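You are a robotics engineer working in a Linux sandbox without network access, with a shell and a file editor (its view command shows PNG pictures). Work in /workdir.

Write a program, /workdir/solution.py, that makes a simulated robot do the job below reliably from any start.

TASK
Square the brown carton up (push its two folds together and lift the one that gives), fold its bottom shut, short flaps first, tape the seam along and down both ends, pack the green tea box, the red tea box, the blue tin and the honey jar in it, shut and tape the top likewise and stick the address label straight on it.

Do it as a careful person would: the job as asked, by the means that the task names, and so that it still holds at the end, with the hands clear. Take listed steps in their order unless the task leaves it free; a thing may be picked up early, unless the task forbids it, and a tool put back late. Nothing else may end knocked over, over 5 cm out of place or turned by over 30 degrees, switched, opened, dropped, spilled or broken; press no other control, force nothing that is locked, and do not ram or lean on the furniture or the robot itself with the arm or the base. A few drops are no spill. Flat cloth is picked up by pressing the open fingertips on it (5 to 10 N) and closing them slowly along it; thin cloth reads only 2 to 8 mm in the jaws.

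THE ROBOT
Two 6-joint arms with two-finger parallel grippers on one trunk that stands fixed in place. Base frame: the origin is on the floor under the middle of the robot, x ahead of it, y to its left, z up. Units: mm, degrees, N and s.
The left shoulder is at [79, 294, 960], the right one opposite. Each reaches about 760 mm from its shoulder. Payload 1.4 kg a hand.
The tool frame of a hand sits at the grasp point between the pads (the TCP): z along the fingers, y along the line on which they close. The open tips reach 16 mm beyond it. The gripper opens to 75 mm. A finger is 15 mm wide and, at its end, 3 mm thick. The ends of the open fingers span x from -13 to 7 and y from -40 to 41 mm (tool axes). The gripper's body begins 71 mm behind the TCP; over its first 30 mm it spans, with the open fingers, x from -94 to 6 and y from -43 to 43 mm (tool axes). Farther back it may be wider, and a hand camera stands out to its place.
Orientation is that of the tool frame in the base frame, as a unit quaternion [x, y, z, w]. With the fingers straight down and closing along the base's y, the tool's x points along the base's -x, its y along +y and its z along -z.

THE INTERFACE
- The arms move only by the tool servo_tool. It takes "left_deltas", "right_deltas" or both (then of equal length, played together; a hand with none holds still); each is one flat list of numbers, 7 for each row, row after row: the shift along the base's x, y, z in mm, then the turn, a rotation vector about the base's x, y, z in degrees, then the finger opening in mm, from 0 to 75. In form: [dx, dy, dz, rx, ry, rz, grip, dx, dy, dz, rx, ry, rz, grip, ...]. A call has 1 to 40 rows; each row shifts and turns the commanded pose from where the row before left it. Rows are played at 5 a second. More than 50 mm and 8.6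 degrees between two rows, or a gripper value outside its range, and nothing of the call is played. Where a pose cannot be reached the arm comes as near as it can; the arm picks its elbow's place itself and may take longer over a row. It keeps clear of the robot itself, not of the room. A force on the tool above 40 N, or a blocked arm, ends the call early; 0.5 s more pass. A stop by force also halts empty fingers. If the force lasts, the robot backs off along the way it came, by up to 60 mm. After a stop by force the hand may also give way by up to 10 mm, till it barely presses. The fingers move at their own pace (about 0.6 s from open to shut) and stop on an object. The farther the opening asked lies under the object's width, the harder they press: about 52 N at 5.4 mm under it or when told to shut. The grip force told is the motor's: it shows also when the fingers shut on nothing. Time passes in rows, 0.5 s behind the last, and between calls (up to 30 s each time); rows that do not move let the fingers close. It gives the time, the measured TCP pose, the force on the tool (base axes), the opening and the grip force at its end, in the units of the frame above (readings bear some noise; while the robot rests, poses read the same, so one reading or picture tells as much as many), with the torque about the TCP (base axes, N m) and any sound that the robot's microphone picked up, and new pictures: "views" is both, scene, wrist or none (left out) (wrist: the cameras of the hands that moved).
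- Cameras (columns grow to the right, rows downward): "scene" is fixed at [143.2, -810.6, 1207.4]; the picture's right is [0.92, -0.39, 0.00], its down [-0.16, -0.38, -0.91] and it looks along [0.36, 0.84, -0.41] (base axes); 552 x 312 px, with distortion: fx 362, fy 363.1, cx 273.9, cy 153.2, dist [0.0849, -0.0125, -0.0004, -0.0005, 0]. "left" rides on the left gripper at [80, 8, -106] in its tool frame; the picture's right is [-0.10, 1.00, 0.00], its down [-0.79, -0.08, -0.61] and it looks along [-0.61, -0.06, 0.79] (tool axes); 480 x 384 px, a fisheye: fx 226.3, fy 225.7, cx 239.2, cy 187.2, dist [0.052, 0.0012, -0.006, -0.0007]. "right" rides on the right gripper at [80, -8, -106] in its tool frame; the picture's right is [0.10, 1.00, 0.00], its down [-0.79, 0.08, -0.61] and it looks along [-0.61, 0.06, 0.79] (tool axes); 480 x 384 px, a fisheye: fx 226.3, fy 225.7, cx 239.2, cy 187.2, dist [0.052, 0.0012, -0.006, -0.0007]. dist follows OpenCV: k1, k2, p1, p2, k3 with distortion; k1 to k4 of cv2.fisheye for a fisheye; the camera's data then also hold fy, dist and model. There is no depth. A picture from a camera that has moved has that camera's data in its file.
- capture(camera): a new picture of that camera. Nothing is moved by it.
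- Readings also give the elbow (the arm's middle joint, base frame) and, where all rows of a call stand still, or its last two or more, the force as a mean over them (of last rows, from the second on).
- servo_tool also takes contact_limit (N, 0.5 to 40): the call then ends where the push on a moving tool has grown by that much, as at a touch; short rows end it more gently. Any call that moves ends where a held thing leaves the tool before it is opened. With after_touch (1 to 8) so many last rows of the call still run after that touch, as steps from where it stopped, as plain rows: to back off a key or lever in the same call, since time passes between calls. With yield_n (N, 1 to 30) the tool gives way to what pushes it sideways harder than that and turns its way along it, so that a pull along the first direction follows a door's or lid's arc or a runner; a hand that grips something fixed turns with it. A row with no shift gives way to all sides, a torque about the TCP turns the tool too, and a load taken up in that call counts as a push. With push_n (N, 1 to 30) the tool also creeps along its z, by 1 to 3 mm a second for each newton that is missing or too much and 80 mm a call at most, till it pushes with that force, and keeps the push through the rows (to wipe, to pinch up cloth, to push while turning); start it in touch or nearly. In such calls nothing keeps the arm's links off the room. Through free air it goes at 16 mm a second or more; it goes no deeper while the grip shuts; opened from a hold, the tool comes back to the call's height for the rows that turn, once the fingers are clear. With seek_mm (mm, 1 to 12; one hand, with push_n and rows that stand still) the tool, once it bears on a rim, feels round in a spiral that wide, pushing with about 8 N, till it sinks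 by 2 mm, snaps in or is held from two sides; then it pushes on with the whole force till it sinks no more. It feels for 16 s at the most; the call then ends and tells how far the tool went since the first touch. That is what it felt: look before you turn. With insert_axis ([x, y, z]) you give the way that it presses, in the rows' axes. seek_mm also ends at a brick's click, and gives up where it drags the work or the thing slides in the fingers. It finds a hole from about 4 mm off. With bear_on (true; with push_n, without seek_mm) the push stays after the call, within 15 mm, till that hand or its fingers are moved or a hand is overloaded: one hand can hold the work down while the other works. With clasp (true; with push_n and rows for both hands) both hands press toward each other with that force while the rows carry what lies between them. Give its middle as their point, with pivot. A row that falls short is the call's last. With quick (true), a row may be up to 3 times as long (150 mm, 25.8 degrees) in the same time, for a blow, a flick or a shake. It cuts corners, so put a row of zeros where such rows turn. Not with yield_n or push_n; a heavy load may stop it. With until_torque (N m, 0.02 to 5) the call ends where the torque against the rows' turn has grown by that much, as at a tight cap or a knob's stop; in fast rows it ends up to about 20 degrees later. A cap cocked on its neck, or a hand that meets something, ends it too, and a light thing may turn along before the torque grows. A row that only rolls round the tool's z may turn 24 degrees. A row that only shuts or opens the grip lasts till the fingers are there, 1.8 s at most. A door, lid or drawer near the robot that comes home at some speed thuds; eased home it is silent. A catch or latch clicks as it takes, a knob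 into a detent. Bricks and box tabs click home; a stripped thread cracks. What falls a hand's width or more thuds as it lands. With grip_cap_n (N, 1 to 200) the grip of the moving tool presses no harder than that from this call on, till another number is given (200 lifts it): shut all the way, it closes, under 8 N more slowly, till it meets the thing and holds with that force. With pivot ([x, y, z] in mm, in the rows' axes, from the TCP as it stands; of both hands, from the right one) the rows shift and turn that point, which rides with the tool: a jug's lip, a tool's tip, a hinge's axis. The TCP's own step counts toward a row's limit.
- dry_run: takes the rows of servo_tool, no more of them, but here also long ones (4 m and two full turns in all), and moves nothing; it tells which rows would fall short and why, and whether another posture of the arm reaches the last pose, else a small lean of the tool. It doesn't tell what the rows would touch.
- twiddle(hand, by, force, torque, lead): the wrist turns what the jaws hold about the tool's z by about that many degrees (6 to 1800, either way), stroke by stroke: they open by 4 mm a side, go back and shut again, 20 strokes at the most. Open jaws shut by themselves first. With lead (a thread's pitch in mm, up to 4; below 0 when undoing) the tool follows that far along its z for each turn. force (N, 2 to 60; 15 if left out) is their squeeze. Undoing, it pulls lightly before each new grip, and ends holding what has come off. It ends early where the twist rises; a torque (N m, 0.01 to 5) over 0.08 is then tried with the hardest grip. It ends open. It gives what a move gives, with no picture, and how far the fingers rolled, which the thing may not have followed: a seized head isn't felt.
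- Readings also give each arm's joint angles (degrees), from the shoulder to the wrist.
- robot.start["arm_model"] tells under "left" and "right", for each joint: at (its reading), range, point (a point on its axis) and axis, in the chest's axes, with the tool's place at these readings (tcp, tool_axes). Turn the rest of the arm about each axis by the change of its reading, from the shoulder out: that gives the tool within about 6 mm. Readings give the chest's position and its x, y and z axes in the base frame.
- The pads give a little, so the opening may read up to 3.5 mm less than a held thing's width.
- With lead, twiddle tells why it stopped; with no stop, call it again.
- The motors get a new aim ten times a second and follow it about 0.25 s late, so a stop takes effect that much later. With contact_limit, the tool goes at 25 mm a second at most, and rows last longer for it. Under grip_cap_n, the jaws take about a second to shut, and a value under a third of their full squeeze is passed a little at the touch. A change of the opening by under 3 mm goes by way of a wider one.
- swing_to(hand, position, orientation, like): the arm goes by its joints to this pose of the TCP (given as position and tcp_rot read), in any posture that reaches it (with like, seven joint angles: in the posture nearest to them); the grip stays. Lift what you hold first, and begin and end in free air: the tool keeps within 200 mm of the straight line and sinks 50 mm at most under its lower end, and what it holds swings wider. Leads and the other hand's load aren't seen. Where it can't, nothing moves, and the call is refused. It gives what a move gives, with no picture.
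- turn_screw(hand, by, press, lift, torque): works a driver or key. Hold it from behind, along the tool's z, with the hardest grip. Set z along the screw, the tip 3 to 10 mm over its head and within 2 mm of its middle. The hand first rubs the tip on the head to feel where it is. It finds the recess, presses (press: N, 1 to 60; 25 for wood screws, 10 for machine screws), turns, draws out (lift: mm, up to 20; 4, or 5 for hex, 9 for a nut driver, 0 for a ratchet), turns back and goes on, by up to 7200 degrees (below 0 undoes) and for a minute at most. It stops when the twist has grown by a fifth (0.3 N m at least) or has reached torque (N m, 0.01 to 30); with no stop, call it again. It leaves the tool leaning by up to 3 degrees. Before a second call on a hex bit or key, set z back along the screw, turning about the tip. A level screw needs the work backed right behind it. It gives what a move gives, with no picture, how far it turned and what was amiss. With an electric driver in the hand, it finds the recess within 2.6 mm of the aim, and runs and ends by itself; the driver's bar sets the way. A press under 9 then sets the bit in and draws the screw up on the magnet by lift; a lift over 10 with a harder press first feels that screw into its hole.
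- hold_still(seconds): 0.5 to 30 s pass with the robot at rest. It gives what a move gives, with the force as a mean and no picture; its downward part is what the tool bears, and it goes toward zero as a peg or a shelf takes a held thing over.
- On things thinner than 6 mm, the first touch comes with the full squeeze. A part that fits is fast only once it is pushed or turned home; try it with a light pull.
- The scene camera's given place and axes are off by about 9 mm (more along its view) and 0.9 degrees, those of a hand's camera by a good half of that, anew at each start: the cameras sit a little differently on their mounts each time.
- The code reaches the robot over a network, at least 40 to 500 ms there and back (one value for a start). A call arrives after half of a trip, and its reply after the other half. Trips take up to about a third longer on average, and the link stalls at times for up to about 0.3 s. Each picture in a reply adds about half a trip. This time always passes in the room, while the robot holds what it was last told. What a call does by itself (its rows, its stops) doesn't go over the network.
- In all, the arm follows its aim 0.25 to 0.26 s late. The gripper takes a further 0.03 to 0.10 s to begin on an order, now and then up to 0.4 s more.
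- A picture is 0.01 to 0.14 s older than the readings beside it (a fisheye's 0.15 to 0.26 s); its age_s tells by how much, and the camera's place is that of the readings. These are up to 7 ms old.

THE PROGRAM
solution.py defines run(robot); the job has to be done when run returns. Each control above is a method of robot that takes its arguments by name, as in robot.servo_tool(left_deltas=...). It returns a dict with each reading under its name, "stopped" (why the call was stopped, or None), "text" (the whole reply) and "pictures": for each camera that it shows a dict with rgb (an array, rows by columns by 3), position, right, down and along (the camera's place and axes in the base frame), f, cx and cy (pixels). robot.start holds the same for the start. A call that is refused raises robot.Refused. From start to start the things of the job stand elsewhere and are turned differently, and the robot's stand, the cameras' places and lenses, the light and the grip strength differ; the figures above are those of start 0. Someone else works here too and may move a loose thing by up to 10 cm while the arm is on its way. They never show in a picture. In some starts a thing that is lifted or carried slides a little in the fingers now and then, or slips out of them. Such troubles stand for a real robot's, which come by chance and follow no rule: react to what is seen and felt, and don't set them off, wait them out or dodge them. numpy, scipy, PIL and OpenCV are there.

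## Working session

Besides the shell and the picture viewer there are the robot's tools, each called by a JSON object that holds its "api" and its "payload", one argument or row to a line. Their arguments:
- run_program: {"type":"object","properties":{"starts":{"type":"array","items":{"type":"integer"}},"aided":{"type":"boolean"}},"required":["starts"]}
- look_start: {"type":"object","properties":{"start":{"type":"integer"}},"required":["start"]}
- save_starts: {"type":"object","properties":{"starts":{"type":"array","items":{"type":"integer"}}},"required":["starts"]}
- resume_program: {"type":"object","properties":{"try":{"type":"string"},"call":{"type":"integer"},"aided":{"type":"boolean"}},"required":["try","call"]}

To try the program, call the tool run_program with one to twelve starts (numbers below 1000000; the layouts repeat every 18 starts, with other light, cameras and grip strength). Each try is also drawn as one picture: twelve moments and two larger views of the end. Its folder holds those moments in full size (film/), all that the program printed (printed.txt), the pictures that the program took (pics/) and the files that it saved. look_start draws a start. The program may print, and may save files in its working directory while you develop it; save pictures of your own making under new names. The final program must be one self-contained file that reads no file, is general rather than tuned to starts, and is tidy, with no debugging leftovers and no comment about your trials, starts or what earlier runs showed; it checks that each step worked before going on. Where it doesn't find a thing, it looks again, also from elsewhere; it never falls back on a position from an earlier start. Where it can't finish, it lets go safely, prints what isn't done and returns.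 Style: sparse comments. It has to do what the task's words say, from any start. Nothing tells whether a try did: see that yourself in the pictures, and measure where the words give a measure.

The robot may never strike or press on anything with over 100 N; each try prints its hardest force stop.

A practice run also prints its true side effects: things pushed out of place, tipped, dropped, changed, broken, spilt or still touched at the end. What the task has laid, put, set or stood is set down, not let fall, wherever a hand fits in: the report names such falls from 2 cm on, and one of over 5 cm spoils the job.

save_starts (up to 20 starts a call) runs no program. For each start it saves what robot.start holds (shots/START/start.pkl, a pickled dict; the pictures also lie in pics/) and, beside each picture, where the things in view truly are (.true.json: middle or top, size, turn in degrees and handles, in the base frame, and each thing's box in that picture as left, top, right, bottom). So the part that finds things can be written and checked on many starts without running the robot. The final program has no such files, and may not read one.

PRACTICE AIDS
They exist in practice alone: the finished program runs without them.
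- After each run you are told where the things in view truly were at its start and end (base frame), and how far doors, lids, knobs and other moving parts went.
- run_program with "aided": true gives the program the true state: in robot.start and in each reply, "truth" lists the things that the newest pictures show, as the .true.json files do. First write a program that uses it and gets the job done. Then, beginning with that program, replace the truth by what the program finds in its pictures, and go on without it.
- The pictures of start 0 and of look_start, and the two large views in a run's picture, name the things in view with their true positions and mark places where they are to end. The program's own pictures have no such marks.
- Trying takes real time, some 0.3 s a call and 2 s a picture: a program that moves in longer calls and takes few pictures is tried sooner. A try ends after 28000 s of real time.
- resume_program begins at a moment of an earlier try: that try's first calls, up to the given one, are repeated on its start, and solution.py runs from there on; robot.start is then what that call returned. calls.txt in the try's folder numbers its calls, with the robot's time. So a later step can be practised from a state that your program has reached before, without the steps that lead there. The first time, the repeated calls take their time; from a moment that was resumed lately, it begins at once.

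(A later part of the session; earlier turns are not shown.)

```bash
cd /workdir && cat src/pack.py src/find.py
```

```text
PAD = np.array([-3.0, 0.0, 4.0])
HOLD = 27.0
BERTHS = dict(zip(GOODS, [(-4, 42), (-4, -26), (73, 38), (72, -28)]))
NIPS = np.array([pose(-24 * sd(slant) * Y, turn(Z, slant) @ axes(X, c * Y)) @ pose(-TIP) for slant in range(-70, 41, 10) for c in (1, -1)])


def grasps(options):
    """Tool poses on one of the goods, each from a heading, a sideways lean and a pitch."""
    return tips(turn(Z, options[..., 0]) @ turn(X, options[..., 1]) @ turn(Y, -options[..., 2]) @ axes(-Z, -X), PAD)


def over(thing, up):
    """Where one of the goods is held when lifted so high; above the others it is drawn toward easy reach."""
    return pose([np.clip((330.0 - thing.state[0]) / 120.0, -0.8, 0.8) * max(0.0, up - 34.0), 0.0, HOLD + up]) @ thing.T


class Packer(Taper):
    """Fills and labels the carton."""

    load, lost, aside = None, None, False

    def picking(self, h, name, pitch, leeway):
        thing = self.things[name]
        options = grid(range(0, 360, 10 if thing.round else 180), range(-20, 21, 10), pitch + np.arange(-leeway, leeway + 1, 5))
        marks = [(over(thing, up), 0 * Z, []) for up in (0, 34, 60)]
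        return self.stance(h, marks, min(75, thing.breadth + 16 + 10 * thing.fallen), grasps(options),
                           lambda R: np.abs(options[:, 1]) / 10 + ((options[:, 2] - pitch) / leeway) ** 2, without=(name,))

    def pick(self, stance, name):
        """Lifts one of the goods, unless a last look shows that it has been moved."""
        h, above = stance.hand, lambda up: stance(over(thing, up))
        thing = self.things[name]
        stance.approach(above(60.0))
        if not self.unmoved(h, name):
            return False
        thing = self.things[name]
        self.move(**{h: above(60.0)})
        self.settle(**{h: above(34.0)})
        self.move(8.0, **{h: above(0.0)})
        held = abs(self.jaws(h, 0.0, grip_cap_n=30.0) - thing.breadth) < (20.0 if thing.fallen else 7.0)
        self.show('%s %.1f' % (name, self.now[h + '_opening']), [])
        if held:
            self.arm[h].hold([(*stance.point + 7 * Z, 42 if 'box' in name else 32)], 1.2, stance.point)
            self.load = stance, self.things.pop(name)
        else:
            self.jaws(h, stance.grip)
        self.move(10.0, **{h: above(60.0)})
        return held

    def put(self, stance, name, frames):
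        """Sets the held thing down by way of the frames, lowest first."""
        h = stance.hand
        stance.grip = 0.0
        stance.approach(stance(frames[-1]))
        if not self.holds(h):
            raise Failed(f'the {name} has slipped')
        self.move(12.0, **{h: [stance(T) for T in frames[:0:-1]]})
        self.settle(**{h: stance(frames[1])})
        self.move(6.0, **{h: stance(lifted(frames[0], -2.0))})
        self.arm[h].hold()
        self.move(**{h: stance(frames[0])})
        self.show('set %s' % stance.lag(frames[0]), [])
        if not self.holds(h):
            raise Failed(f'the {name} has slipped')
        self.jaws(h, min(75.0, self.now[h + '_opening'] + 9.6), grip_cap_n=200.0)
        self.load = None
        self.move(5.0, **{h: stance(frames[1])})
        self.move(15.0, **{h: [stance(T) for T in frames[2:]]})

    def put_back(self):
        """Returns what was picked up to its place; if it has slipped, it lies somewhere on the way."""
        stance, thing = self.load
        h = stance.hand
        if self.holds(h):
            self.put(stance, thing.name, [over(thing, up) for up in (0, 25, 60)])
        else:
            thing.state[:2] += 0.3 * (self.tool(h)[:2, 3] - thing.state[:2])
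            self.lost = thing
            self.arm[h].hold()
            self.jaws(h, 0.0, grip_cap_n=200.0)
        self.things[thing.name], self.load = thing, None

    def regain(self, thing):
        """Looks for what has slipped, in the carton and else on the table."""
        T = self.carton.T
        inside = thing.changed([*T[:2, 3], TABLE + 2 * BOARD, self.carton.state[3]])
        views = [self.look('right', inside.state[:3], 340.0, Z + lean * T[:3, 1]) for lean in (0.12, -0.12)]
        taken = [at(T, [*berth, 0])[:2] for name, berth in BERTHS.items() if name not in self.things]
        score = search(views, inside, *[range(-110, 111, 4)] * 2, range(0, 180, 10), 4.0, taken)
        if score > 0.3 and np.all(np.abs(at(inv(T), inside.state[:3])[:2]) < [LENGTH / 2, WIDTH / 2]):
            del self.things[thing.name]
        else:
            thing.fallen = True
            thing = self.review([thing], HANDS, distance=300.0)
            h = 'left' if thing.state[1] > T[1, 3] else 'right'
            views = [self.look(h, thing.state[:3], 230.0, [x, SIDE[h] * y, 1.0]) for x, y in ((0, -0.2), (-0.9, 0.2), (0.1, 0.9))]
            upright = self.match(views, [Thing(thing.name, thing.state)], slack(thing), 0.6)
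            self.things[thing.name] = upright or self.match(views, [thing], None, 0.45) or thing
        self.lost = None

    def fetching(self, name):
        stances = [self.picking(h, name, 20, 40) for h in HANDS]
        return min(stances, key=lambda stance: stance.cost + 3.0 * (stance.hand == 'right'))

    def make_way(self, name):
        """Moves the carton aside, if that lets a hand get at the thing."""
        carton, plans = self.carton, [(self.fetching(name).cost - 2.0, None)]
        for way in turn(Z, np.arange(0.0, 360.0, 45.0))[:, :, 0]:
            goal = self.spot(carton.place[:3] + 90.0 * way, [carton.placed(0, 0, 0, 0.0)], FOOT, sway=(40.0, 40.0, 8.0))
            self.things['carton'] = carton.placed(*goal, 0.0)
            plans.append((self.fetching(name).cost + self.brushing([self.carton]) + np.linalg.norm(goal - BENCH) / 200.0, goal))
        self.things['carton'], goal = carton, best(plans)
        if goal is not None:
            self.aside = True
            self.bring(goal)

    def relay(self, name, pitch):
        """Sets a thing down where the right hand can take it as it needs to."""
        if self.fetching(name).cost > 4.0:
            self.make_way(name)
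        stance = self.fetching(name)
        self.park(other(stance.hand))
        if self.pick(stance, name):
            y = stance.G[:3, 1]
            stance.G = pose(R=turn(np.cross(y, Z), -np.degrees(np.arcsin(y[2])))) @ stance.G
            thing = self.load[1].changed([0, 0, TABLE, -heading(-stance.G[:3, 0])])
            probes = [(h, lifted(T, up)[None], thing.breadth + 16, 0 * Z) for up in (HOLD, HOLD + 60) for h, T in
                      ((stance.hand, thing.T @ stance.G), ('right', lifted(grasps(np.array([180, 0, pitch])), TABLE)))]
            x, y, yaw = self.spot([330, 30, -50], [thing], grid((-30, 30), (-20, 20), [0]), probes, (150.0, 150.0, 50.0))
            thing.state += [x, y, 0, yaw]
            self.put(stance, name, [over(thing, up) for up in (0, 25, 60)])
            self.things[name] = thing
            if self.aside:
                self.align(True)
                self.aside = False
        self.park('left')

    def stowing(self, name):
        """How to set a thing down in its berth; the hand leans from the wall, so that it lands on its inner edge."""
        T, (x, y), breadth, plans = self.carton.T, BERTHS[name], self.things[name].breadth, []
        shaft = [box(T @ spun(Z, 90 * k), [half, -170, -50], [half + 60, 170, 127]) for k, half in enumerate([110, 75] * 2)]
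        for lean in np.sign(y) * np.array([0, 7, 14, 20]):
            edge = np.sign(y) * breadth / 2 * Y
            berth = T @ pose([x, y, BOARD - HEIGHT / 2] - edge, turn(X, lean)) @ pose(edge + HOLD * Z)
            frames = [pose(up * Z - min(0.4, up / 150) * y * T[:3, 1]) @ berth for up in (0, 45, 100, 150, 210)]
            frames[1] = lifted(berth, 45)
            stance = self.stance('right', [(F, 0 * Z, shaft) for F in frames], breadth - 8,
                                 grasps(grid((0, 180), [0], range(-10, 51, 5))), lambda R: 1 + R[:, 2, 2], without=('carton', name))
            plans.append((stance.cost + abs(lean) / 20, stance, frames))
        return min(plans, key=lambda plan: plan[0])[1:]

    def stow(self, name):
        if self.lost:
            self.regain(self.lost)
        for _ in range(8):
            if name not in self.things:
                return self.inspect()
            berth, frames = self.stowing(name)
            pitch = np.degrees(np.arcsin(-berth.G[2, 0]))
            stance = self.picking('right', name, pitch, 10)
            if stance.cost > 2.0 or self.aside:
                self.relay(name, pitch)
                continue
            self.park('left')
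            if self.pick(stance, name):
                self.put(berth, name, frames)
        raise Failed(f'the {name} is not packed')

    def nipped(self, feeder):
        """Whether the label is felt in the fingers or at least no longer shows on the feeder."""
        view = self.view('left')
        bed = sample(view.rgb, view.project(at(feeder.T, grid((-25, 0, 25), (-35, -10, 15), [75]))))
        self.show('nip %.2f %.2f' % (self.now['left_opening'], likeness(bed, WHITE).mean()), [])
        return self.now['left_opening'] > 0.0 or likeness(bed, WHITE).mean() < 0.2

    def label(self):
        self.park('right')
        feeder, carton = self.review([self.things['label feeder']], ['left']), self.carton
        laid = [carton.T @ pose([x, -26, LID + up], turn(Y, dip)) for x, up, dip in
                ((-42, 70, 4), (-42, 50, 4), (-38, 32, 8), (-42, 10, 24), (-90, 15, 24))]
        plans = []
        for dip in (4, 14, 24):
            taken = feeder.T @ pose([0, -68, 75], turn(Z, 90)) @ pose([(-30, 0, 0), (0, 0, 0), (-32, 0, 1), (-48, 0, 28), (-50, 0, 75)], turn(Y, dip))
            marks = [(T, 0 * Z, feeder.boxes()[:1] + carton.boxes()) for T in taken] + [(T, 0 * Z, []) for T in laid]
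            plans.append((self.stance('left', marks, 12, NIPS, lambda R: 2 - 2 * R[:, 0, 2] + dip / 30, without=('label feeder', 'carton')), taken))
        nip, taken = min(plans, key=lambda plan: plan[0].cost)
        nip.grip = 24.0
        nip.approach(nip(taken[0] @ pose(-12 * X)), nip(taken[0]))
        self.move(8.0, left=nip(taken[1]))
        self.jaws('left', 0.0)
        self.move(5.0, left=[nip(T) for T in taken[2:]], views='wrist', rest=2)
        if not self.nipped(feeder):
            raise Failed('the label is not in the hand')
        self.arm['left'].hold([(*at(inv(nip.G), [x, y, -0.3 * x]), 22) for x in (25, 80) for y in (-20, 20)])
        self.travel('left', nip(laid[0]), step=20.0)
        self.settle(left=nip(laid[1]))
        self.arm['left'].hold()
        self.move(5.0, left=[nip(T) for T in laid[2:4]])
        dabs = carton.T @ pose(grid((42, 0, -42), [-26], [LID + 1]))
        dab = self.stance('right', [(T, -6 * Z, carton.boxes()) for T in dabs], 30, FLATS, lambda R: 2 + 2 * R[:, 2, 2],
                          rivals=[self.shape('left'), None])
        dab.approach(dab(lifted(dabs[0], 25.0)))
        for k, T in enumerate(dabs):
            self.move(8.0, right=[dab(lifted(T, 15.0)), dab(T), dab(T, -6 * Z)])
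            if k == 0:
                self.jaws('left', 10.0)
                self.move(5.0, left=nip(laid[4]))
                self.park('left')
            self.move(10.0, right=[dab(T), dab(lifted(T, 20.0))])
        label = self.review([Thing('label', [*at(carton.T, [0, -26, LID + 1]), carton.state[3]])], ['right'])
        self.show('label %s %.1f' % (at(inv(carton.T), label.state[:3]), label.state[3] - carton.state[3]), [])
        if abs(wrap(label.state[3] - self.inspect().state[3], 90.0)) > 8.0:
            raise Unfinished('the label is crooked')


PARK = np.array([-25.0, 5.0, 85.0, 75.0, 90.0, 0.0])
UNSEEN = [STAND, MAST, box(np.eye(4), [0, -2000, 0], [2000, 2000, 830]),
          box(pose([500, -280, TABLE], turn(Y, 36)), [0, -330, 0], [100, 330, 340])]
OVERVIEW = {'left': [(600, 30), (600, 230), (450, 340), (310, 230), (330, 30)], 'right': [(470, -620), (620, -300), (400, -200)]}
GAUGING = {  # postures that tell the joints' errors apart while the middle of the table is in view
    'left': [(49, 40, 68, 71, 77, -85), (46, 43, 75, 44, 47, -98), (26, 38, 124, -51, 16, -101), (19, 25, 146, -69, 22, -100),
             (23, -12, 139, -10, 47, -68), (50, 2, 132, -17, 84, 7), (20, 25, 142, -53, 42, 96), (52, 14, 126, -25, 71, 84),
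             (48, 61, 41, 58, 84, 44), (10, 50, 69, 74, 53, 14)],
    'right': [(37, 49, 73, 79, 139, 11), (35, 45, 63, 78, 97, 53), (36, 10, 132, 2, 134, 99), (51, 5, 145, -2, 147, -9),
              (41, 4, 141, 35, 118, -101), (-18, 47, 58, 78, 60, -88), (-32, -3, 140, 9, 30, -97), (-49, 28, 124, 66, 25, -33),
              (-26, -23, 121, 70, 32, 3), (-37, 39, 90, 80, 67, -20)]}
WHERE = {  # the hand that sees it best, the middle and half range of x, y and heading, and the search's grain
    'carton': ('right', (430, -240, -90), (230, 230, 45), 20),
    'leaflet': ('right', (630, -260, -90), (190, 230, 20), 16),
    'tape gun': ('right', (510, -570, 10), (270, 230, 60), 11),
    'label feeder': ('left', (590, 90, -90), (280, 280, 50), 14),
    'green tea box': ('left', (480, 120, 0), (320, 330, 90), 13),
    'red tea box': ('left', (480, 120, 0), (320, 330, 90), 13),
    'blue tin': ('left', (480, 120, 0), (320, 330, 0), 5),
    'honey jar': ('left', (480, 120, 0), (320, 330, 0), 5),
}


def slack(thing):
    return [15.0, 15.0, 0.0, 6.0 * (not thing.round)]


def tint(views):
    """Sets each camera's gains roughly by the colour of its own fingers."""
    P = grid((-35, -25, -15), (-37, 37), (-60, -50, -40))
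    for arm in {view.arm for view in views}:
        rgb = np.vstack([sample(v.raw, v.project(at(arm.tool(v.q), P))) for v in views if v.arm is arm]).mean(0)
        arm.gain = np.float32(FINGER_RGB * rgb[1] / rgb)


def balance(views, carton):
    """Sets each camera's gains by the colour of the flat carton."""
    P = at(carton.T, grid(range(-140, 141, 20), [4], range(-80, 81, 20)))
    for arm in {view.arm for view in views}:
        rgb = np.vstack([view.colours(P) for view in views if view.arm is arm])
        if len(rgb) > 30:
            arm.gain = np.float32(arm.gain * CARD_RGB / np.median(rgb, 0))


def table_edge(views, boxes):
    """The x from which on the bare places have the table's colour."""
    xs = np.arange(100.0, 520.0, 4.0)
    P, like, seen = grid(xs, range(-600, 301, 10), [TABLE]).reshape(len(xs), -1, 3), 0.0, 0.0
    for view in views:
        px = view.project(P)
        weight = sample(view.clear, px) * (gaps(P, boxes) > 25.0)
        like = like + (weight * likeness(sample(view.rgb, px), TEAL)).sum(1)
        seen = seen + weight.sum(1)
    return xs[np.argmin(np.cumsum(like - 0.3 * seen))]


def find_fallen(views, guess, others, edge):
    """How well one of the goods shows by its outline on the bare table, and how it lies; one view only trims the guess."""
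    def covered(view, things, points):
        eye = view.T[:3, 3]
        return np.isfinite([prism.cast(at(inv(T), eye), (points - eye) @ T[:3, :3]) for t in things for T, prism in t.parts()]).any(0)

    def fitted(thing):
        def overlap(tried):
            met = bare[:, near] * [covered(view, [tried], P[near]) for view in views]
            return np.minimum(met, vivid[:, near]).sum() / (np.maximum(met, vivid[:, near]).sum() + 30.0)

        near = np.linalg.norm(P - thing.state[:3], axis=-1) < 100.0
        steps = grid((0, -1, 1), (0, -1, 1), [0], [0] if thing.round else (0, -1.5, 1.5))
        for size in (10, 7, 5, 3, 2, 1):
            thing = max(map(thing.changed, thing.state + size * steps), key=overlap)
        return overlap(thing), thing

    P = (guess.state[:3] + grid(range(-300, 301, 4), range(-300, 301, 4), [22])).reshape(151, 151, 3)
    bare = np.array([cv2.erode(sample(v.clear, v.project(P)) * ~covered(v, others, P) * (P[..., 0] > edge), None) for v in views])
    rgb = np.array([sample(v.rgb, v.project(P)) for v in views])
    vivid = bare * likeness(rgb, dict(zip(GOODS, (GREEN, RED))).get(guess.name, VIVID)) * (1.0 - 0.7 * likeness(rgb, CARD))
    if len(views) == 1:
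        return fitted(guess)
    share = lambda like, size: cv2.blur(like.sum(0) / (bare.sum(0) + 0.5), (size, size))
    x, y, _ = P.reshape(-1, 3)[((share(vivid, 10) - share(vivid, 36)) * share(bare * likeness(rgb, TEAL), 36)).argmax()]
    return max((fitted(t) for yaw in range(0, 180, 45) for t in guess.toppled([x, y, TABLE, yaw])), key=lambda f: f[0])


class Finder(Rig):
    """Keeps track of the things on the table."""

    def __init__(self, robot):
        super().__init__(robot)
        self.things, self.edge, self.idle, self.confirmed = {}, None, {}, None

    @property
    def carton(self):
        return self.things['carton']

    def others(self, *names):
        return [thing for name, thing in self.things.items() if name not in names]

    def boxes(self, *without):
        if self.edge is None:
            return UNSEEN
        return [STAND, MAST] + [TOP] * ('table' not in without) + [b for thing in self.others(*without) for b in thing.boxes()]

    def park(self, *hands):
        for h in hands:
            if np.abs(self.aim[h] - PARK).max() > 0.1:
                self.travel(h, PARK)

    def travel(self, h, goal, grip=None, **options):
        """Moves the other hand out of the way first, if it is idle and in the way."""
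        goal, rest = goal if np.ndim(goal) == 1 else self.reach(h, goal), other(h)
        if self.aim[rest] is self.idle.get(rest):
            if self.arm[h].clearance(np.linspace(self.aim[h], goal, 12)[4:], 75.0, [], other=self.shape(rest)).min() < 4.0:
                self.idle = {}
                self.park(rest)
        super().travel(h, goal, grip, **options)

    def view(self, h):
        shapes = [self.shape(hand) for hand in HANDS]
        return View(self.now['pictures'][h], self.arm[h], self.q[h], *map(np.concatenate, zip(*shapes)))

    def look(self, h, target, distance=280.0, towards=Z):
        self.travel(h, self.vantage(h, target, distance, towards))
        self.jaws(h, 75.0, views='wrist')
        self.idle[h] = self.aim[h]
        return self.view(h)

    def locate(self, views, thing, ranges, grain):
        """Searches round where the thing is thought to be, coarsely and then finely."""
        size = max(np.linalg.norm(at(T, prism.corners)[:, :2] - thing.state[:2], axis=1).max() for T, prism in thing.parts())
        steps = np.array([grain, grain, np.degrees(1.5 * grain / size)])
        taken = [t.state[:2] for t in self.others(thing.name) if t.name in GOODS and thing.name in GOODS]
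        for fineness in (1.0, 0.4):
            tried = [np.linspace(-r, r, 1 + 2 * int(np.ceil(r / s / fineness))) for r, s in zip(ranges, steps)]
            score = search(views, thing, *tried, max(4.0, 0.8 * fineness * grain), taken)
            ranges = np.minimum(ranges, 1.6 * steps)
        return score

    def find(self, name, views):
        """Searches the thing's whole part of the table, with more pictures from other sides if need be."""
        h, (x, y, yaw), ranges, grain = WHERE[name]
        views = [view for view in views if view.arm.hand == h or name in ('carton', 'leaflet')]
        for side in (None, -0.5 * X + 0.4 * Y, -0.5 * X - 0.4 * Y):
            if side is not None:
                self.park(other(h))
                views = [self.look(h, [*spot, TABLE], 330.0, Z + side) for spot in OVERVIEW[h]]
            thing = Carton(x, y, yaw) if name == 'carton' else Gun(x, y, yaw) if name == 'tape gun' else Thing(name, [x, y, TABLE, yaw])
            if views and self.locate(views, thing, ranges, grain) > (0.38 if name in GOODS else 0.24):
                self.things[name] = thing
                return thing
        raise Failed(f'the {name} is not to be seen')

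    def match(self, views, guesses, spread, enough):
        """The first of the guesses that can be fitted to the pictures, near where it stands or else farther off."""
        name, tried = guesses[0].name, []
        if guesses[0].fallen:
            score, thing = find_fallen(views, guesses[0], self.others(name), self.edge)
            self.show('fallen %.2f %s %s' % (score, thing.state.round(), thing.lie[2, 3]), [])
            return thing if score > enough else None
        grain, turns = (WHERE[name][3], WHERE[name][2][2]) if name in WHERE else (12, 45)
        widest = (280, 280, min(3 * turns, 180))
        for ranges in (None, (30, 30, min(turns, 10)), (120, 120, turns), widest):
            for guess in guesses[:1] if ranges is widest else guesses:
                thing = guess.changed(guess.state)
                if ranges:
                    self.locate(views, thing, ranges, grain)
                for _ in range(2):
                    share, count = fit(views, [thing], [spread], self.others(name), (14, 9, 6, 4, 2.5))[0]
                    if name != 'carton' or thing.roll or not read_flaps(views, thing):
                        break
                tried.append((share * (count >= 7), thing))
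                if tried[-1][0] > enough + 0.2:
                    return thing
        share, thing = max(tried, key=lambda t: t[0])
        return thing if share > enough else None

    def review(self, guesses, hands, spread=None, enough=0.4, distance=230.0):
        """Looks at a thing again, from elsewhere if need be, and notes how it stands now."""
        name, centre = guesses[0].name, guesses[0].state[:3]
        for wider, side in ((1.0, -0.2 * X), (1.4, -0.6 * X), (1.4, 0.3 * X)):
            views = []
            for h in sorted(hands, key=lambda h: np.linalg.norm(self.tool(h)[:3, 3] - centre)):
                for lean in ([0.6 * SIDE[h]] if len(hands) > 1 else [0.4, -0.2]):
                    views.append(self.look(h, centre, wider * distance, Z + side + lean * Y))
            thing = self.match(views, guesses, spread or slack(guesses[0]), enough)
            if thing:
                self.things[name] = thing
                return thing
        raise Failed(f'the {name} is not where it should be')

    def unmoved(self, h, name):
        """Looks from where the hand hovers, notes the thing's place and tells whether that is much as before."""
        before, confirmed, self.confirmed = self.things[name], self.confirmed, None
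        same = lambda thing: thing and np.abs(wrap(thing.state - before.state)).max() < 8.0
        self.jaws(h, self.grip[h], views='wrist')
        thing = self.match([self.view(h)], [before], slack(before), 0.4)
        if same(thing):
            self.things[name] = thing
        elif before is not confirmed:
            if same(self.review([thing or before], [h])):
                self.confirmed = self.things[name]
            return False
        return True

    def survey(self):
        """Finds everything, and gauges both arms on it."""
        high, views, arms = [self.view(h) for h in HANDS], [], list(self.arm.values())
        for h in HANDS:
            self.park(other(h))
            high += [self.look(h, [*spot, TABLE], 330.0) for spot in OVERVIEW[h]]
            for q in GAUGING[h]:
                self.travel(h, np.array(q, float), views='wrist', rest=2, step=40.0)
                views.append(self.view(h))
        views += high
        tint(views)
        carton = self.find('carton', high)
        for used, reaches in ((high, (25, 18, 12, 8)), (views, (20, 14, 9, 6, 4))):
            balance(views, carton)
            fit(used, [carton], [slack(carton)], (), reaches, arms)
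        balance(views, carton)
        for name in list(WHERE)[1:]:
            self.find(name, high)
        things, leaflet = self.others('leaflet'), self.things['leaflet']
        if fit(views, things, [slack(t) for t in things], [leaflet], (7, 4, 2.5, 2.5), arms)[0][0] < 0.6:
            raise Failed('the pictures of the carton do not agree')
        fit(views, [leaflet], [slack(leaflet)], things, (10, 6, 4))
        self.edge = table_edge(high, [b for thing in things for b in thing.boxes()])
```

```bash
cd /workdir && cat src/carton.py
```

```text
def tips(attitudes, point=TIP):
    return pose(R=np.array(attitudes)) @ pose(-np.asarray(point, float))


def best(plans, enough=-np.inf):
    """What goes with the least cost, or with the first that is low enough."""
    least = np.inf, None
    for plan in plans:
        least = min(least, plan, key=lambda p: p[0])
        if least[0] < enough:
            break
    return least[1]


def lifted(T, height):
    return pose(height * Z) @ T


PINS = tips([turn(Y, -lean) @ turn(X, tilt) @ axes(-Z, -X) for tilt in (27, 31, 35) for lean in range(10, 35, 6)])
HOOKS = tips([axes([-sd(28), lean, -cd(28)], -Y) for lean in (0, -0.15, 0.15, -0.3, 0.3)], TIP - 39 * Y)
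FORKS = {h: tips([turn(X, roll) @ axes(s * X, Y) @ turn(Y, lean) for roll in range(0, 360, 15) for lean in range(-50, 41, 5)])
         for h, s in SIDE.items()}
PINCHES = {s: pose(R=np.array([turn(Y, s * lean) @ axes(-Z, c * X) for lean in range(0, 115, 5) for c in (1, -1)])) for s in (1, -1)}
BITES = np.array([pose(x * X, turn(Y, lean) @ axes(-Z, c * X)) @ pose(-6 * Z)
                  for x in range(-80, 81, 20) for lean in range(-100, 101, 5) for c in (1, -1)])
STRIP = np.array([-20.0, -125.0, 4.0])
PINNING = np.array([0.0, 2.0, -7.5])
SKEWS = (2.1, 12, 25, 40, 55, 72, 90)
FOOT = grid((-75, 75), (-42, 42), [0])
BENCH = np.array([412.0, -170.0, -54.0])


def ground(carton):
    """Frame on the table under the middle of the lying carton's front wall."""
    return pose([*at(carton.T, carton.wall(FRONT)[:3, 3])[:2], TABLE], turn(Z, carton.state[3]))


def on_fold(skew):
    """Where the hooked fingertip is as the right fold rises, and its force, in the ground frame."""
    risen = min(1.0, skew / 30.0)
    out, up = np.array([cd(skew), 0, sd(skew)]), np.array([-sd(skew), 0, cd(skew)])
    return pose([110, -102, 5 * risen - 2] + (150 - 10 * risen) * out - 4 * risen * up), 2.5 * risen * up - 5 * (1 - risen) * X


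def on_flap(carton, k, angle, off=0.0, aside=0.0):
    """A frame with the carton's axes on the outside of a short flap, and the way into the flap."""
    H = carton.T @ carton.hinge(k, angle)
    return pose(at(H, [0, 4.5 + off, 59]) + aside * carton.T[:3, 1], carton.T[:3, :3]), -H[:3, 1]


class Folder(Finder):
    """Squares, moves and folds the carton."""

    bound, jammed = (), False

    def inspect(self, *guesses, flaps=3.0):
        spread = [12.0, 12.0, 2.0, 5.0, 4.0] + [flaps] * 4 + [2.0] * 4
        self.review([*(guesses or [self.carton]), *self.bound], HANDS, spread, 0.55, 380.0)
        self.bound = ()
        return self.carton

    def spot(self, wish, shapes, foot, probes=(), sway=(120.0, 120.0, 25.0)):
        """An x, y and heading near those wished that leaves the shapes clear, the foot on the table and the
        probes of (hand, tool poses to choose from, opening, force) within reach; all are given for x, y and heading 0."""
        P = np.vstack([at(T, prism.rim[::2]) for shape in shapes for T, prism in shape.parts()])
        boxes, best = self.boxes(shapes[0].name, 'table'), wish
        for scale in (1.2, 0.3, 0.08):
            tried = best + grid(*[np.linspace(-scale, scale, n) for n in (9, 9, 7)]) * sway
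            M = pose(tried * [1, 1, 0], turn(Z, tried[:, 2]))
            put = lambda points: points @ np.swapaxes(M[:, :3, :3], 1, 2) + M[:, None, :3, 3]
            cost = (((tried - wish) / sway) ** 2).sum(1) + squeeze((put(foot)[..., 0].min(1) - self.edge - 8.0) / 12.0)
            cost += sum(squeeze(gaps(put(P), [b]).min(1) / 15.0) for b in boxes)
            for h, T, grip, force in probes:
                arm = self.arm[h]
                q, margin = arm.solve(M[:, None] @ T)
                aimed = q + arm.give(q, M[:, None, :3, :3] @ force, TIP)
                room = np.minimum(arm.clearance(q, grip, boxes), arm.leeway(aimed, grip))
                cost += (strain(margin) + squeeze(room)).min(1)
            best = tried[cost.argmin()]
        return best

    def clasp(self, stages, frame, force, choices, grips, liking):
        """Plans pressing the carton between both hands through the stages; gives the cost and the deed."""
        stances = {}
        for h in HANDS:
            marks = [(frame(h, c, 0.0), SIDE[h] * force * c.T[:3, 0], c.boxes() + [TOP]) for c in stages]
            for k in (0, -1):
                marks[k] = frame(h, stages[k], 18.0), 0 * Z, marks[k][2]
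            stances[h] = self.stance(h, marks, grips[h], choices[h], lambda R: liking(h, R), swing=not grips[h],
                                     without=('carton', 'table'))

        def aims(h, k, off=0.0, push=0.0):
            return stances[h](frame(h, stages[k], off), SIDE[h] * push * stages[k].T[:3, 0], k / last)

        def deed():
            for h in HANDS:
                stances[h].approach(aims(h, 0, 22.0), aims(h, 0, 13.0))
            self.move(4.0, **{h: [aims(h, 0, 9.0), aims(h, 0), aims(h, 0, push=force)] for h in HANDS})
            self.bound = [stages[-1]]
            self.move(10.0, **{h: [aims(h, k, push=force) for k in range(1, len(stages))] for h in HANDS})
            self.move(6.0, **{h: [aims(h, last, off) for off in (0.0, 9.0, 22.0)] for h in HANDS})
            self.things['carton'], self.bound = stages[-1], [stages[0]]
            self.inspect()

        last = len(stages) - 1
        return sum(s.cost for s in stances.values()) + self.brushing(stages[2:-2]), deed

    def stages(self, place, lift):
        stages = [self.carton.placed(*p) for p in np.linspace(self.carton.place, place, 5)[[0, *range(5), 4]]]
        for stage in stages[1:-1]:
            stage.state[2] += lift
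        return stages

    def slides(self, place):
        """Ways of sliding the flat carton by its two folds."""
        for v in (-100, -50, 0, 50):
            def frame(h, carton, off, v=v):
                risen = carton.state[2] - self.carton.placed(*place).state[2]
                return ground(carton) @ pose([75 - SIDE[h] * (189 + min(off, 9.0)), v, 2 * max(off, 9.0) - 18 + risen])
            yield self.clasp(self.stages(place, 6.0), frame, 3.0, dict.fromkeys(HANDS, POINTING), dict.fromkeys(HANDS, 0),
                             lambda h, R: 3 * (1 + R[:, 2, 2]) + 0.5 * np.abs(R[:, 0, 0]) + abs(v) / 500)

    def carries(self, place, lift):
        """Ways of carrying the carton by its end walls; one hand's spread fingers roll it."""
        for driver in HANDS:
            def frame(h, carton, off, driver=driver):
                T = carton.T @ pose([-SIDE[h] * (116.5 + off), 0, 12 if carton.closed else -12])
                return T if h == driver else pose(T[:3, 3], turn(Z, carton.state[3]))
            yield self.clasp(self.stages(place, lift), frame, 4.5, {h: FORKS[h] if h == driver else POINTING for h in HANDS},
                             {h: 70 * (h == driver) for h in HANDS}, lambda h, R: 1 - SIDE[h] * R[:, 0, 2])

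    def lead(self, stages, dwell=0, **flaps):
        """Plans leading the carton through the stages by a flap in each named hand; gives the cost and the deed."""
        def frame(h, carton, off=0.0):
            return carton.T @ carton.hinge(flaps[h]) @ pose(65 * Z, turn(X, min(0.0, 75.0 - carton.roll))) @ pose(off * Z)

        stances, rivals, ends = {}, [self.shape('right', PARK)], (stages[0], stages[-1])
        for h, k in flaps.items():
            marks = [(frame(h, c, 32.0 * (c in ends)), 0 * Z, c.boxes()) for c in stages]
            choices = BITES[np.abs(BITES[:, 0, 3]) < (WIDTH, LENGTH)[k % 2] / 2 - 20]
            stances[h] = self.stance(h, marks, 32, choices, lambda R: 0.4 * (1 + R[:, 2, 2]), rivals=rivals)
            rivals = stances[h].shapes(marks)

        def deed():
            self.park(*set(HANDS) - set(flaps))
            for h, stance in stances.items():
                stance.approach(stance(frame(h, stages[0], 36.0)))
            self.move(8.0, **{h: stance(frame(h, stages[0])) for h, stance in stances.items()})
            self.move(4.0, 0.0, 3, **{h: stance(blend(*[frame(h, c) for c in stages[:2]], 0.4)) for h, stance in stances.items()})
            self.bound = [stages[-1]]
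            for legs, rest in ((stages[1:2], 0), (stages[2:5], dwell), (stages[5:], 0)):
                if not all(map(self.pinches, flaps)):
                    raise Failed('a flap is not in the hand')
                self.move(9.0, rest=rest, **{h: [stance(frame(h, c)) for c in legs] for h, stance in stances.items()})
            self.show('lead %.1f' % self.now['left_opening'], [])
            self.move(grip=26.0, rest=2, **{h: self.aim[h] for h in flaps})
            self.move(10.0, **{h: stance(frame(h, stages[-1], 40.0)) for h, stance in stances.items()})
            self.things['carton'], self.bound = stages[-1], [stages[0]]
            self.reinspect()

        return sum(s.cost for s in stances.values()) + self.brushing(stages[2:-2]), deed

    def brushing(self, stages):
        """The cost of a thing's coming near others on its way."""
        P = np.vstack([at(T, prism.rim) for stage in stages for T, prism in stage.parts()])
        return squeeze(gaps(P, self.boxes(stages[0].name, 'table')).min() / 10.0)

    def make_room(self):
        """Slides the flat carton to where it can be opened."""
        flat = self.carton.placed(0, 0, 0, 90.0)
        F = ground(flat)
        probes = [('left', F @ pose(STRIP) @ PINS[:6], 0, PINNING), ('right', F @ pose(24 * X) @ on_fold(0)[0] @ HOOKS[:3], 75, 0 * Z)]
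        goal = self.spot(self.carton.place[:3], [flat, flat.sheared(60), flat.sheared(133)], at(F, [STRIP]), probes)
        for _ in range(3):
            if np.abs((goal - self.carton.place[:3]) * [1.3, 0.8, 2.5]).max() > 10.0:
                best(self.slides([*goal, 90.0]))()

    def pin(self, stance, strip):
        """Sets the left fingertip on the strip by which the lower layer's flap outreaches the upper one's."""
        self.show('att %s' % (100 * stance.G[:3, 2]).round(), [])
        def aims(y, z, force=0.0):
            return stance(strip @ pose([0, y, z], turn(X, 0.7 * min(y, 0.0))), force * strip[:3, :3] @ PINNING)

        def press(y, z, stretch):
            tried, q = np.array([aims(y, z, force) for force in np.linspace(1.0, 0.2, 41)]), self.q['left']
            self.move(6.0, left=tried[np.argmin(np.maximum(stretch, stance.arm.stretch(q, tried + self.bias['left'] - q)))])

        felt = lambda: -stance.lag(strip) @ strip[:3, 1:3]
        top = 0.0 if self.carton.state[SKEW] > 25.0 else BOARD + (STRIP[0] + LENGTH / 2) * sd(self.carton.state[SKEW])
        stance.approach(aims(-10, top + 25), aims(-10, top + 12))
        self.move(6.0, left=[aims(10, top + 12), aims(10, top), aims(10, top, 0.5)])
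        press(10, felt()[1], 0.64)
        edge, level, height = 0.0, felt()[1] - min(top, 6.8), 2.0
        self.move(8.0, left=[self.q['left'], aims(10, top + 12)])
        for _ in range(4):
            self.move(8.0, left=[self.q['left'], aims(edge - 10, level + height + 8)])
            self.settle(left=aims(edge - 9, level + height))
            self.move(3.0, left=[aims(edge + 2, level + height), aims(edge + 5, level - 3)])
            press(edge, level, 0.66)
            y, z = felt() - [0, level]
            self.show('pin %.1f %.1f %.1f' % (level, y, z), [])
            if -1.7 < z < 3.2:
                break
            edge, height = (y + 2, height + 1.5) if z < 0.0 else (y - 2, height - 2.0)
        press(edge, level, 0.73)
        return lambda: self.move(8.0, left=[aims(0, level), aims(-9, level + 6), aims(-10, level + 25)])

    def erect(self):
        """Holds the lower layer at its left, pushes the right fold toward it, lifts that and leans the walls over."""
        carton = self.carton
        F, first = ground(carton), carton.state[SKEW] * (carton.state[SKEW] > 8.0)
        R, strip = F[:3, :3], F @ pose(STRIP)
        marks = [(F @ pose(out * X) @ on_fold(a)[0], -2 * R[:, 0], []) for a, out in ((0, 14), (30, 8), (60, 8), (90, 0), (130, 0))]
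        hook = self.stance('right', marks, 75, HOOKS, lambda R: np.abs(R[:, 1, 2]), without=('carton', 'table'))
        pin = self.stance('left', [(strip @ pose(-12 * Y, turn(X, -8)), 0 * Z, [TOP]), (strip, R @ PINNING, [TOP])], 0, PINS,
                          lambda R: R[:, 0, 2] ** 2 - 2 * R[:, 1, 2], hook.shapes(marks)[-1:], without=('carton', 'table'))
        self.park('right')
        unpin = self.pin(pin, strip)
        outside, pinned = F @ pose(11 * X) @ on_fold(first)[0], pin.lag(strip)

        def fold(skew):
            return F @ pose((pinned - pin.lag(strip)) @ R[:, 0] * X) @ on_fold(skew)[0]

        arc = lambda skew, share=1.0: hook(fold(skew), share * R @ on_fold(skew)[1])
        hook.approach(hook(outside, back=35.0), hook(outside, back=8.0))
        self.move(5.0, right=[hook(outside), arc(first)])
        reached = first
        for skew in [a for a in (0, 15, 30, 50, 70, 95, 115, 122, 127, 131) if a >= first]:
            self.move(8.0, right=[arc(a) for a in np.linspace(reached, skew, 2 + int(skew - reached) // 5)[1:]])
            reached, self.things['carton'] = skew, carton.sheared(max(skew, 2.1))
            self.show('arc %d %s %s' % (skew, hook.lag(fold(skew)) @ R, pin.lag(strip) @ R), [])
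            if np.linalg.norm(hook.lag(fold(skew))) > (40.0 if 0 < skew < 120 else 16.0):
                break
        if reached > 120:
            self.wait(16.0)
            self.show('held', ['right'], K=F)
            self.move(6.0, right=[arc(a, max(0, a - 100) / 30) for a in range(120, 74, -9)])
        unpin()
        self.withdraw('right')
        self.things['carton'] = carton.sheared(90.0)
        self.inspect(*[carton.sheared(a) for a in sorted(SKEWS, key=lambda a: abs(a - 0.75 * reached))])

    def square(self):
        for _ in range(5):
            if self.carton.state[SKEW] < 8.0:
                self.make_room()
            self.erect()
            if self.carton.state[SKEW] > 78.0:
                return
        raise Failed('the carton does not stay square')

    def bench(self, carton, low=False):
        """Where the carton is to stand: in line with the left arm, but turned from the stand for low work near it."""
        wish = goal = BENCH
        for _ in range(2):
            goal = self.spot(wish, [carton.placed(0, 0, 0, carton.roll)], FOOT, sway=(60.0, 90.0, 8.0))
            wish = [*BENCH[:2], heading(goal[:2] - [60, 300]) - low * np.clip(0.3 * (BENCH[0] + 5.0 - goal[0]), 0.0, 16.0)]
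        return goal

    def roll(self):
        """Rolls the carton a quarter turn away about its length, as far toward its bench as is easy."""
        before, roll = self.carton.place[:3], self.carton.roll - 90.0
        shapes = [self.carton.placed(0, 0, 0, a) for a in (roll, roll + 45.0)]
        bench, plans = self.bench(shapes[0], self.carton.closed) + [0.0, 0.0, 0.3 * roll], []
        for share in (1.0, 0.5, 0.0):
            goal = [*self.spot(before + share * (bench - before), shapes[:1 + bool(roll)], FOOT), roll]
            ways = [self.lead(self.stages(goal, lift), left=BACK) for lift in (18.0, 40.0) if not roll]
            if self.carton.state[5:].max() > 80.0 and all(cost > 1.5 for cost, _ in ways + plans if not roll):
                ways += self.carries(goal, 18.0)
            plans += [(cost + 1.5 * (1 - share), deed) for cost, deed in ways]
        best(plans)()
        if self.carton.roll != roll:
            raise Failed('the carton did not roll over')

    def bring(self, goal):
        """Moves the standing carton, by a long flap or, if these are half shut, by its end walls."""
        leads = (self.lead(self.stages([*goal, 0.0], 8.0), **{h: k}) for h in HANDS for k in (BACK, FRONT))
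        gaping = self.carton.state[[5 + BACK, 5 + FRONT]].sum() < 86.0
        best(leads if gaping else self.carries([*goal, 0.0], 12.0), 1.5)()

    def align(self, low):
        """Brings the standing carton to its bench, with both hands if it has also gone out of square."""
        for _ in range(3):
            goal = self.bench(self.carton, low)
            if abs(self.carton.state[SKEW] - 90.5) > 4.0 and not self.carton.closed:
                stages = self.stages([*goal, 0.0], 8.0)
                for stage, skew in zip(stages[3:], (92.0, 100.0, 92.0, 91.0)):
                    stage.state[SKEW] = skew
                best(self.lead(stages, left=BACK, right=k) for k in (RIGHT, FRONT))()
            elif np.abs((goal - self.carton.place[:3]) * [1, 1, 3]).max() > 16.0:
                self.bring(goal)

    def splay(self):
        """Bends both long flaps outward, out of the way of the short ones."""
        stages = self.stages(self.carton.place, 0.0)
        for stage, angle in zip(stages[2:], (-8.0, -16.0, -22.0, -12.0, -7.0)):
            stage.state[[5 + BACK, 5 + FRONT]] = angle
        best((self.lead(stages, 18, left=a, right=b) for a, b in ((BACK, FRONT), (FRONT, BACK))), 1.5)()
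        self.jammed = False

    def fold_pair(self, last, seconds, **flaps):
        """Folds two facing flaps in at once and holds them; they spring back half way."""
        carton, stances, rivals = self.carton, {}, None
        angle = lambda h, t: carton.state[5 + flaps[h]] * (1 - t) + last * t
        for h in HANDS[::-1]:
            marks = [(T, 3.7 * way, carton.folded({flaps[g]: angle(g, t) for g in HANDS}).boxes())
                     for t in np.linspace(0, 1, 5) for T, way in [on_flap(carton, flaps[h], angle(h, t))]]
            stances[h] = self.stance(h, marks, 0, liking=lambda R: 1 + SIDE[h] * R[:, 0, 0], rivals=rivals, swing=True)
            rivals = stances[h].shapes(marks)

        def aims(h, t, force=0.0, off=0.0):
            T, way = on_flap(carton, flaps[h], angle(h, t), off)
            return stances[h](T, force * way, t)

        for h in HANDS:
            stances[h].approach(aims(h, 0, off=20.0), aims(h, 0, off=8.0))
        force = dict.fromkeys(HANDS, 2.2)
        for t in [*np.linspace(0.08, 1, 8), 1]:
            self.move(8.0, **{h: aims(h, t, force[h]) for h in HANDS})
            for h in HANDS:
                T, way = on_flap(carton, flaps[h], angle(h, t))
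                force[h] = np.clip(force[h] + stances[h].lack(T, way), 0, 7)
                if np.linalg.norm(stances[h].lag(T)) > 30.0:
                    self.jammed = LEFT in flaps.values()
                    raise Failed('a flap does not fold')
        self.show('ends %s' % np.array(list(force.values())))
        self.wait(seconds)
        ends = {h: np.interp(48.0, [angle(h, 0), last], [0, 1]) for h in HANDS}
        self.move(10.0, **{h: [aims(h, 1 - t * (1 - end), force[h] * max(0, 1 - 1.25 * t)) for t in np.linspace(0, 1, 6)]
                           + [aims(h, end, off=20.0)] for h, end in ends.items()})
        self.things['carton'] = carton.folded(dict.fromkeys(flaps.values(), 50.0))

    def brace(self):
        """Sets the left fingertip against the left wall; gives its aim for a force on the carton to be met."""
        T = self.carton.T @ pose([-116.5, 0, 10])
        stance = self.stance('left', [(T, 3 * T[:3, 0], self.carton.boxes())], 0, liking=lambda R: 2 - 2 * R[:, 0, 2])
        stance.approach(stance(T @ pose(-20 * X)), stance(T @ pose(-8 * X)))
        return lambda force: stance(T, 0.8 * max(0.0, -force @ T[:3, 0]) * T[:3, 0])

    def tuck(self, k, last, aside=0.0, swept=(), rival=None, brace=None):
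        """Presses a short flap far in with the right hand and stays there; gives the deed of letting go."""
        carton, first = self.carton, min(self.carton.state[5 + k] - 7.0, 75.0)

        def press(angle, force, off=0.0):
            T, way = on_flap(carton, k, angle, off, aside)
            return T, force * (2.0 * way - Z) / (2.0 - way[2])

        def go(*steps):
            self.move(8.0, right=[aims(*step) for step in steps], **({'left': [brace(press(*step)[1]) for step in steps]} if brace else {}))

        def let_go():
            go(*[(a, force * max(0, a + 40 - last) / 50, 3.0) for a in np.linspace(last, 85, 6)], (75, 0, 25.0))

        marks = [(*press(a, 3.5), [*carton.folded({k: a}).boxes(), *swept]) for a in np.linspace(first, last, 5)]
        marks[0] = (*press(first, 0.0, 15.0), marks[0][2])
        stance = self.stance('right', marks, 0, liking=lambda R: 1 + R[:, 2, 2], swing=True,
                             rivals=[self.shape('left')] * 4 + [rival or self.shape('left')])
        aims = lambda angle, *how: stance(*press(angle, *how), (angle - first) / (last - first))
        stance.approach(aims(first, 0, 15.0), aims(first, 0, 8.0))
        force = 2.5
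        go((first, 0), (first + 15, 1.5))
        for angle in [*np.arange(90, last, 12), last, last]:
            go((angle, force))
            force = np.clip(force + stance.lack(*on_flap(carton, k, angle, 0.0, aside)), 0, 7)
        self.show('deep %.1f' % force, ['right'])
        self.things['carton'] = carton.folded({k: 88.0})
        return let_go

    def twisting(self, k, rival):
        """How to pinch a long flap at its left end, the frames there and the angles through which it can be turned."""
        carton, end = self.carton, 1 if k == FRONT else -1
        frame = lambda angle: carton.T @ carton.hinge(k, angle) @ pose([102 * end, 0, 65])
        rest, plans = [b for i, b in enumerate(carton.boxes()) if i != k], []
        for last in (78, 70, 63):
            angles = np.linspace(carton.state[5 + k], last, 13)
            stance = self.stance('left', [(frame(a), -5 * Z, rest) for a in angles[::3]], 3, PINCHES[end], rivals=[rival])
            plans.append((stance.cost - last / 20, (stance, frame, angles)))
        return best(plans)

    def twist(self, k):
        """Creases a long flap, so that it stays half shut."""
        stance, frame, angles = self.twisting(k, self.shape('right'))
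        carton, last, stance.grip = self.carton, angles[-1], 36.0
        stance.approach(stance(frame(angles[0]), back=45.0))
        self.move(10.0, left=stance(frame(angles[0])))
        held = self.jaws('left', 0.0) > 1.0
        if held:
            self.move(8.0, left=[stance(frame(a), -5 * Z) for a in angles])
            self.wait(8.0)
            self.show('twist %.1f %s' % (self.now['left_opening'], stance.lag(frame(last))), [])
            held = np.linalg.norm(stance.lag(frame(last))) < 25.0
            self.move(8.0, left=[stance(frame(last * (0.6 + 0.08 * force)), -force * Z) for force in (4.5, 3, 1.5, 0)])
            self.things['carton'] = carton.folded({k: 0.58 * last})
        self.jaws('left', 24.0)
        self.withdraw('left', back=45.0)
        if not held:
            raise Failed('a long flap does not fold')

    def shut(self):
        flap = lambda k: self.carton.state[5 + k]
        if self.jammed or (min(flap(LEFT), flap(RIGHT)) < 30.0 and max(flap(FRONT), flap(BACK)) > 3.0):
            self.splay()
        self.align(self.carton.closed)
        if min(flap(LEFT), flap(RIGHT)) < 30.0:
            self.fold_pair(95.0, 0.5, left=LEFT, right=RIGHT)
        for _ in range(3):
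            if flap(LEFT) < 84.0:
                let_go = self.tuck(LEFT, 150.0, brace=self.brace())
                self.wait(9.0)
                let_go()
                self.withdraw('left')
                self.inspect(flaps=8.0)
        self.show('tucked %s' % self.carton.state[4:9], [])
        if flap(FRONT) < 28.0:
            self.park('left')
            stance, frame, angles = self.twisting(FRONT, None)
            rival = tuple(map(np.concatenate, zip(*[self.shape('left', stance(frame(a))) for a in angles[::6]])))
            let_go = self.tuck(RIGHT, 104.0, 22.0, [self.carton.folded({FRONT: a}).boxes()[FRONT] for a in (25, 50, 78)], rival)
            self.twist(FRONT)
            let_go()
        self.park('right')
        self.twist(BACK)
        self.inspect(flaps=8.0)
        if 25.0 < min(flap(FRONT), flap(BACK)) and flap(FRONT) + flap(BACK) < 77.0:
            self.fold_pair(86.0, 8.0, left=BACK, right=FRONT)
            self.inspect(flaps=8.0)
        if min(flap(FRONT), flap(BACK)) < 28.0 or min(flap(LEFT), flap(RIGHT)) < 72.0:
            raise Failed('the flaps do not stay folded')

    def reinspect(self):
        """Looks at the carton when its walls or flaps may have sprung back."""
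        carton = self.carton
        guesses = [carton] + [carton.sheared(a) for a in (SKEWS if carton.roll else (68, 80, 91)) if carton.state[5:].max() < 45.0]
        return self.inspect(*guesses, carton.folded({k: min(48.0, carton.state[5 + k]) for k in (FRONT, BACK)}), flaps=8.0)
```

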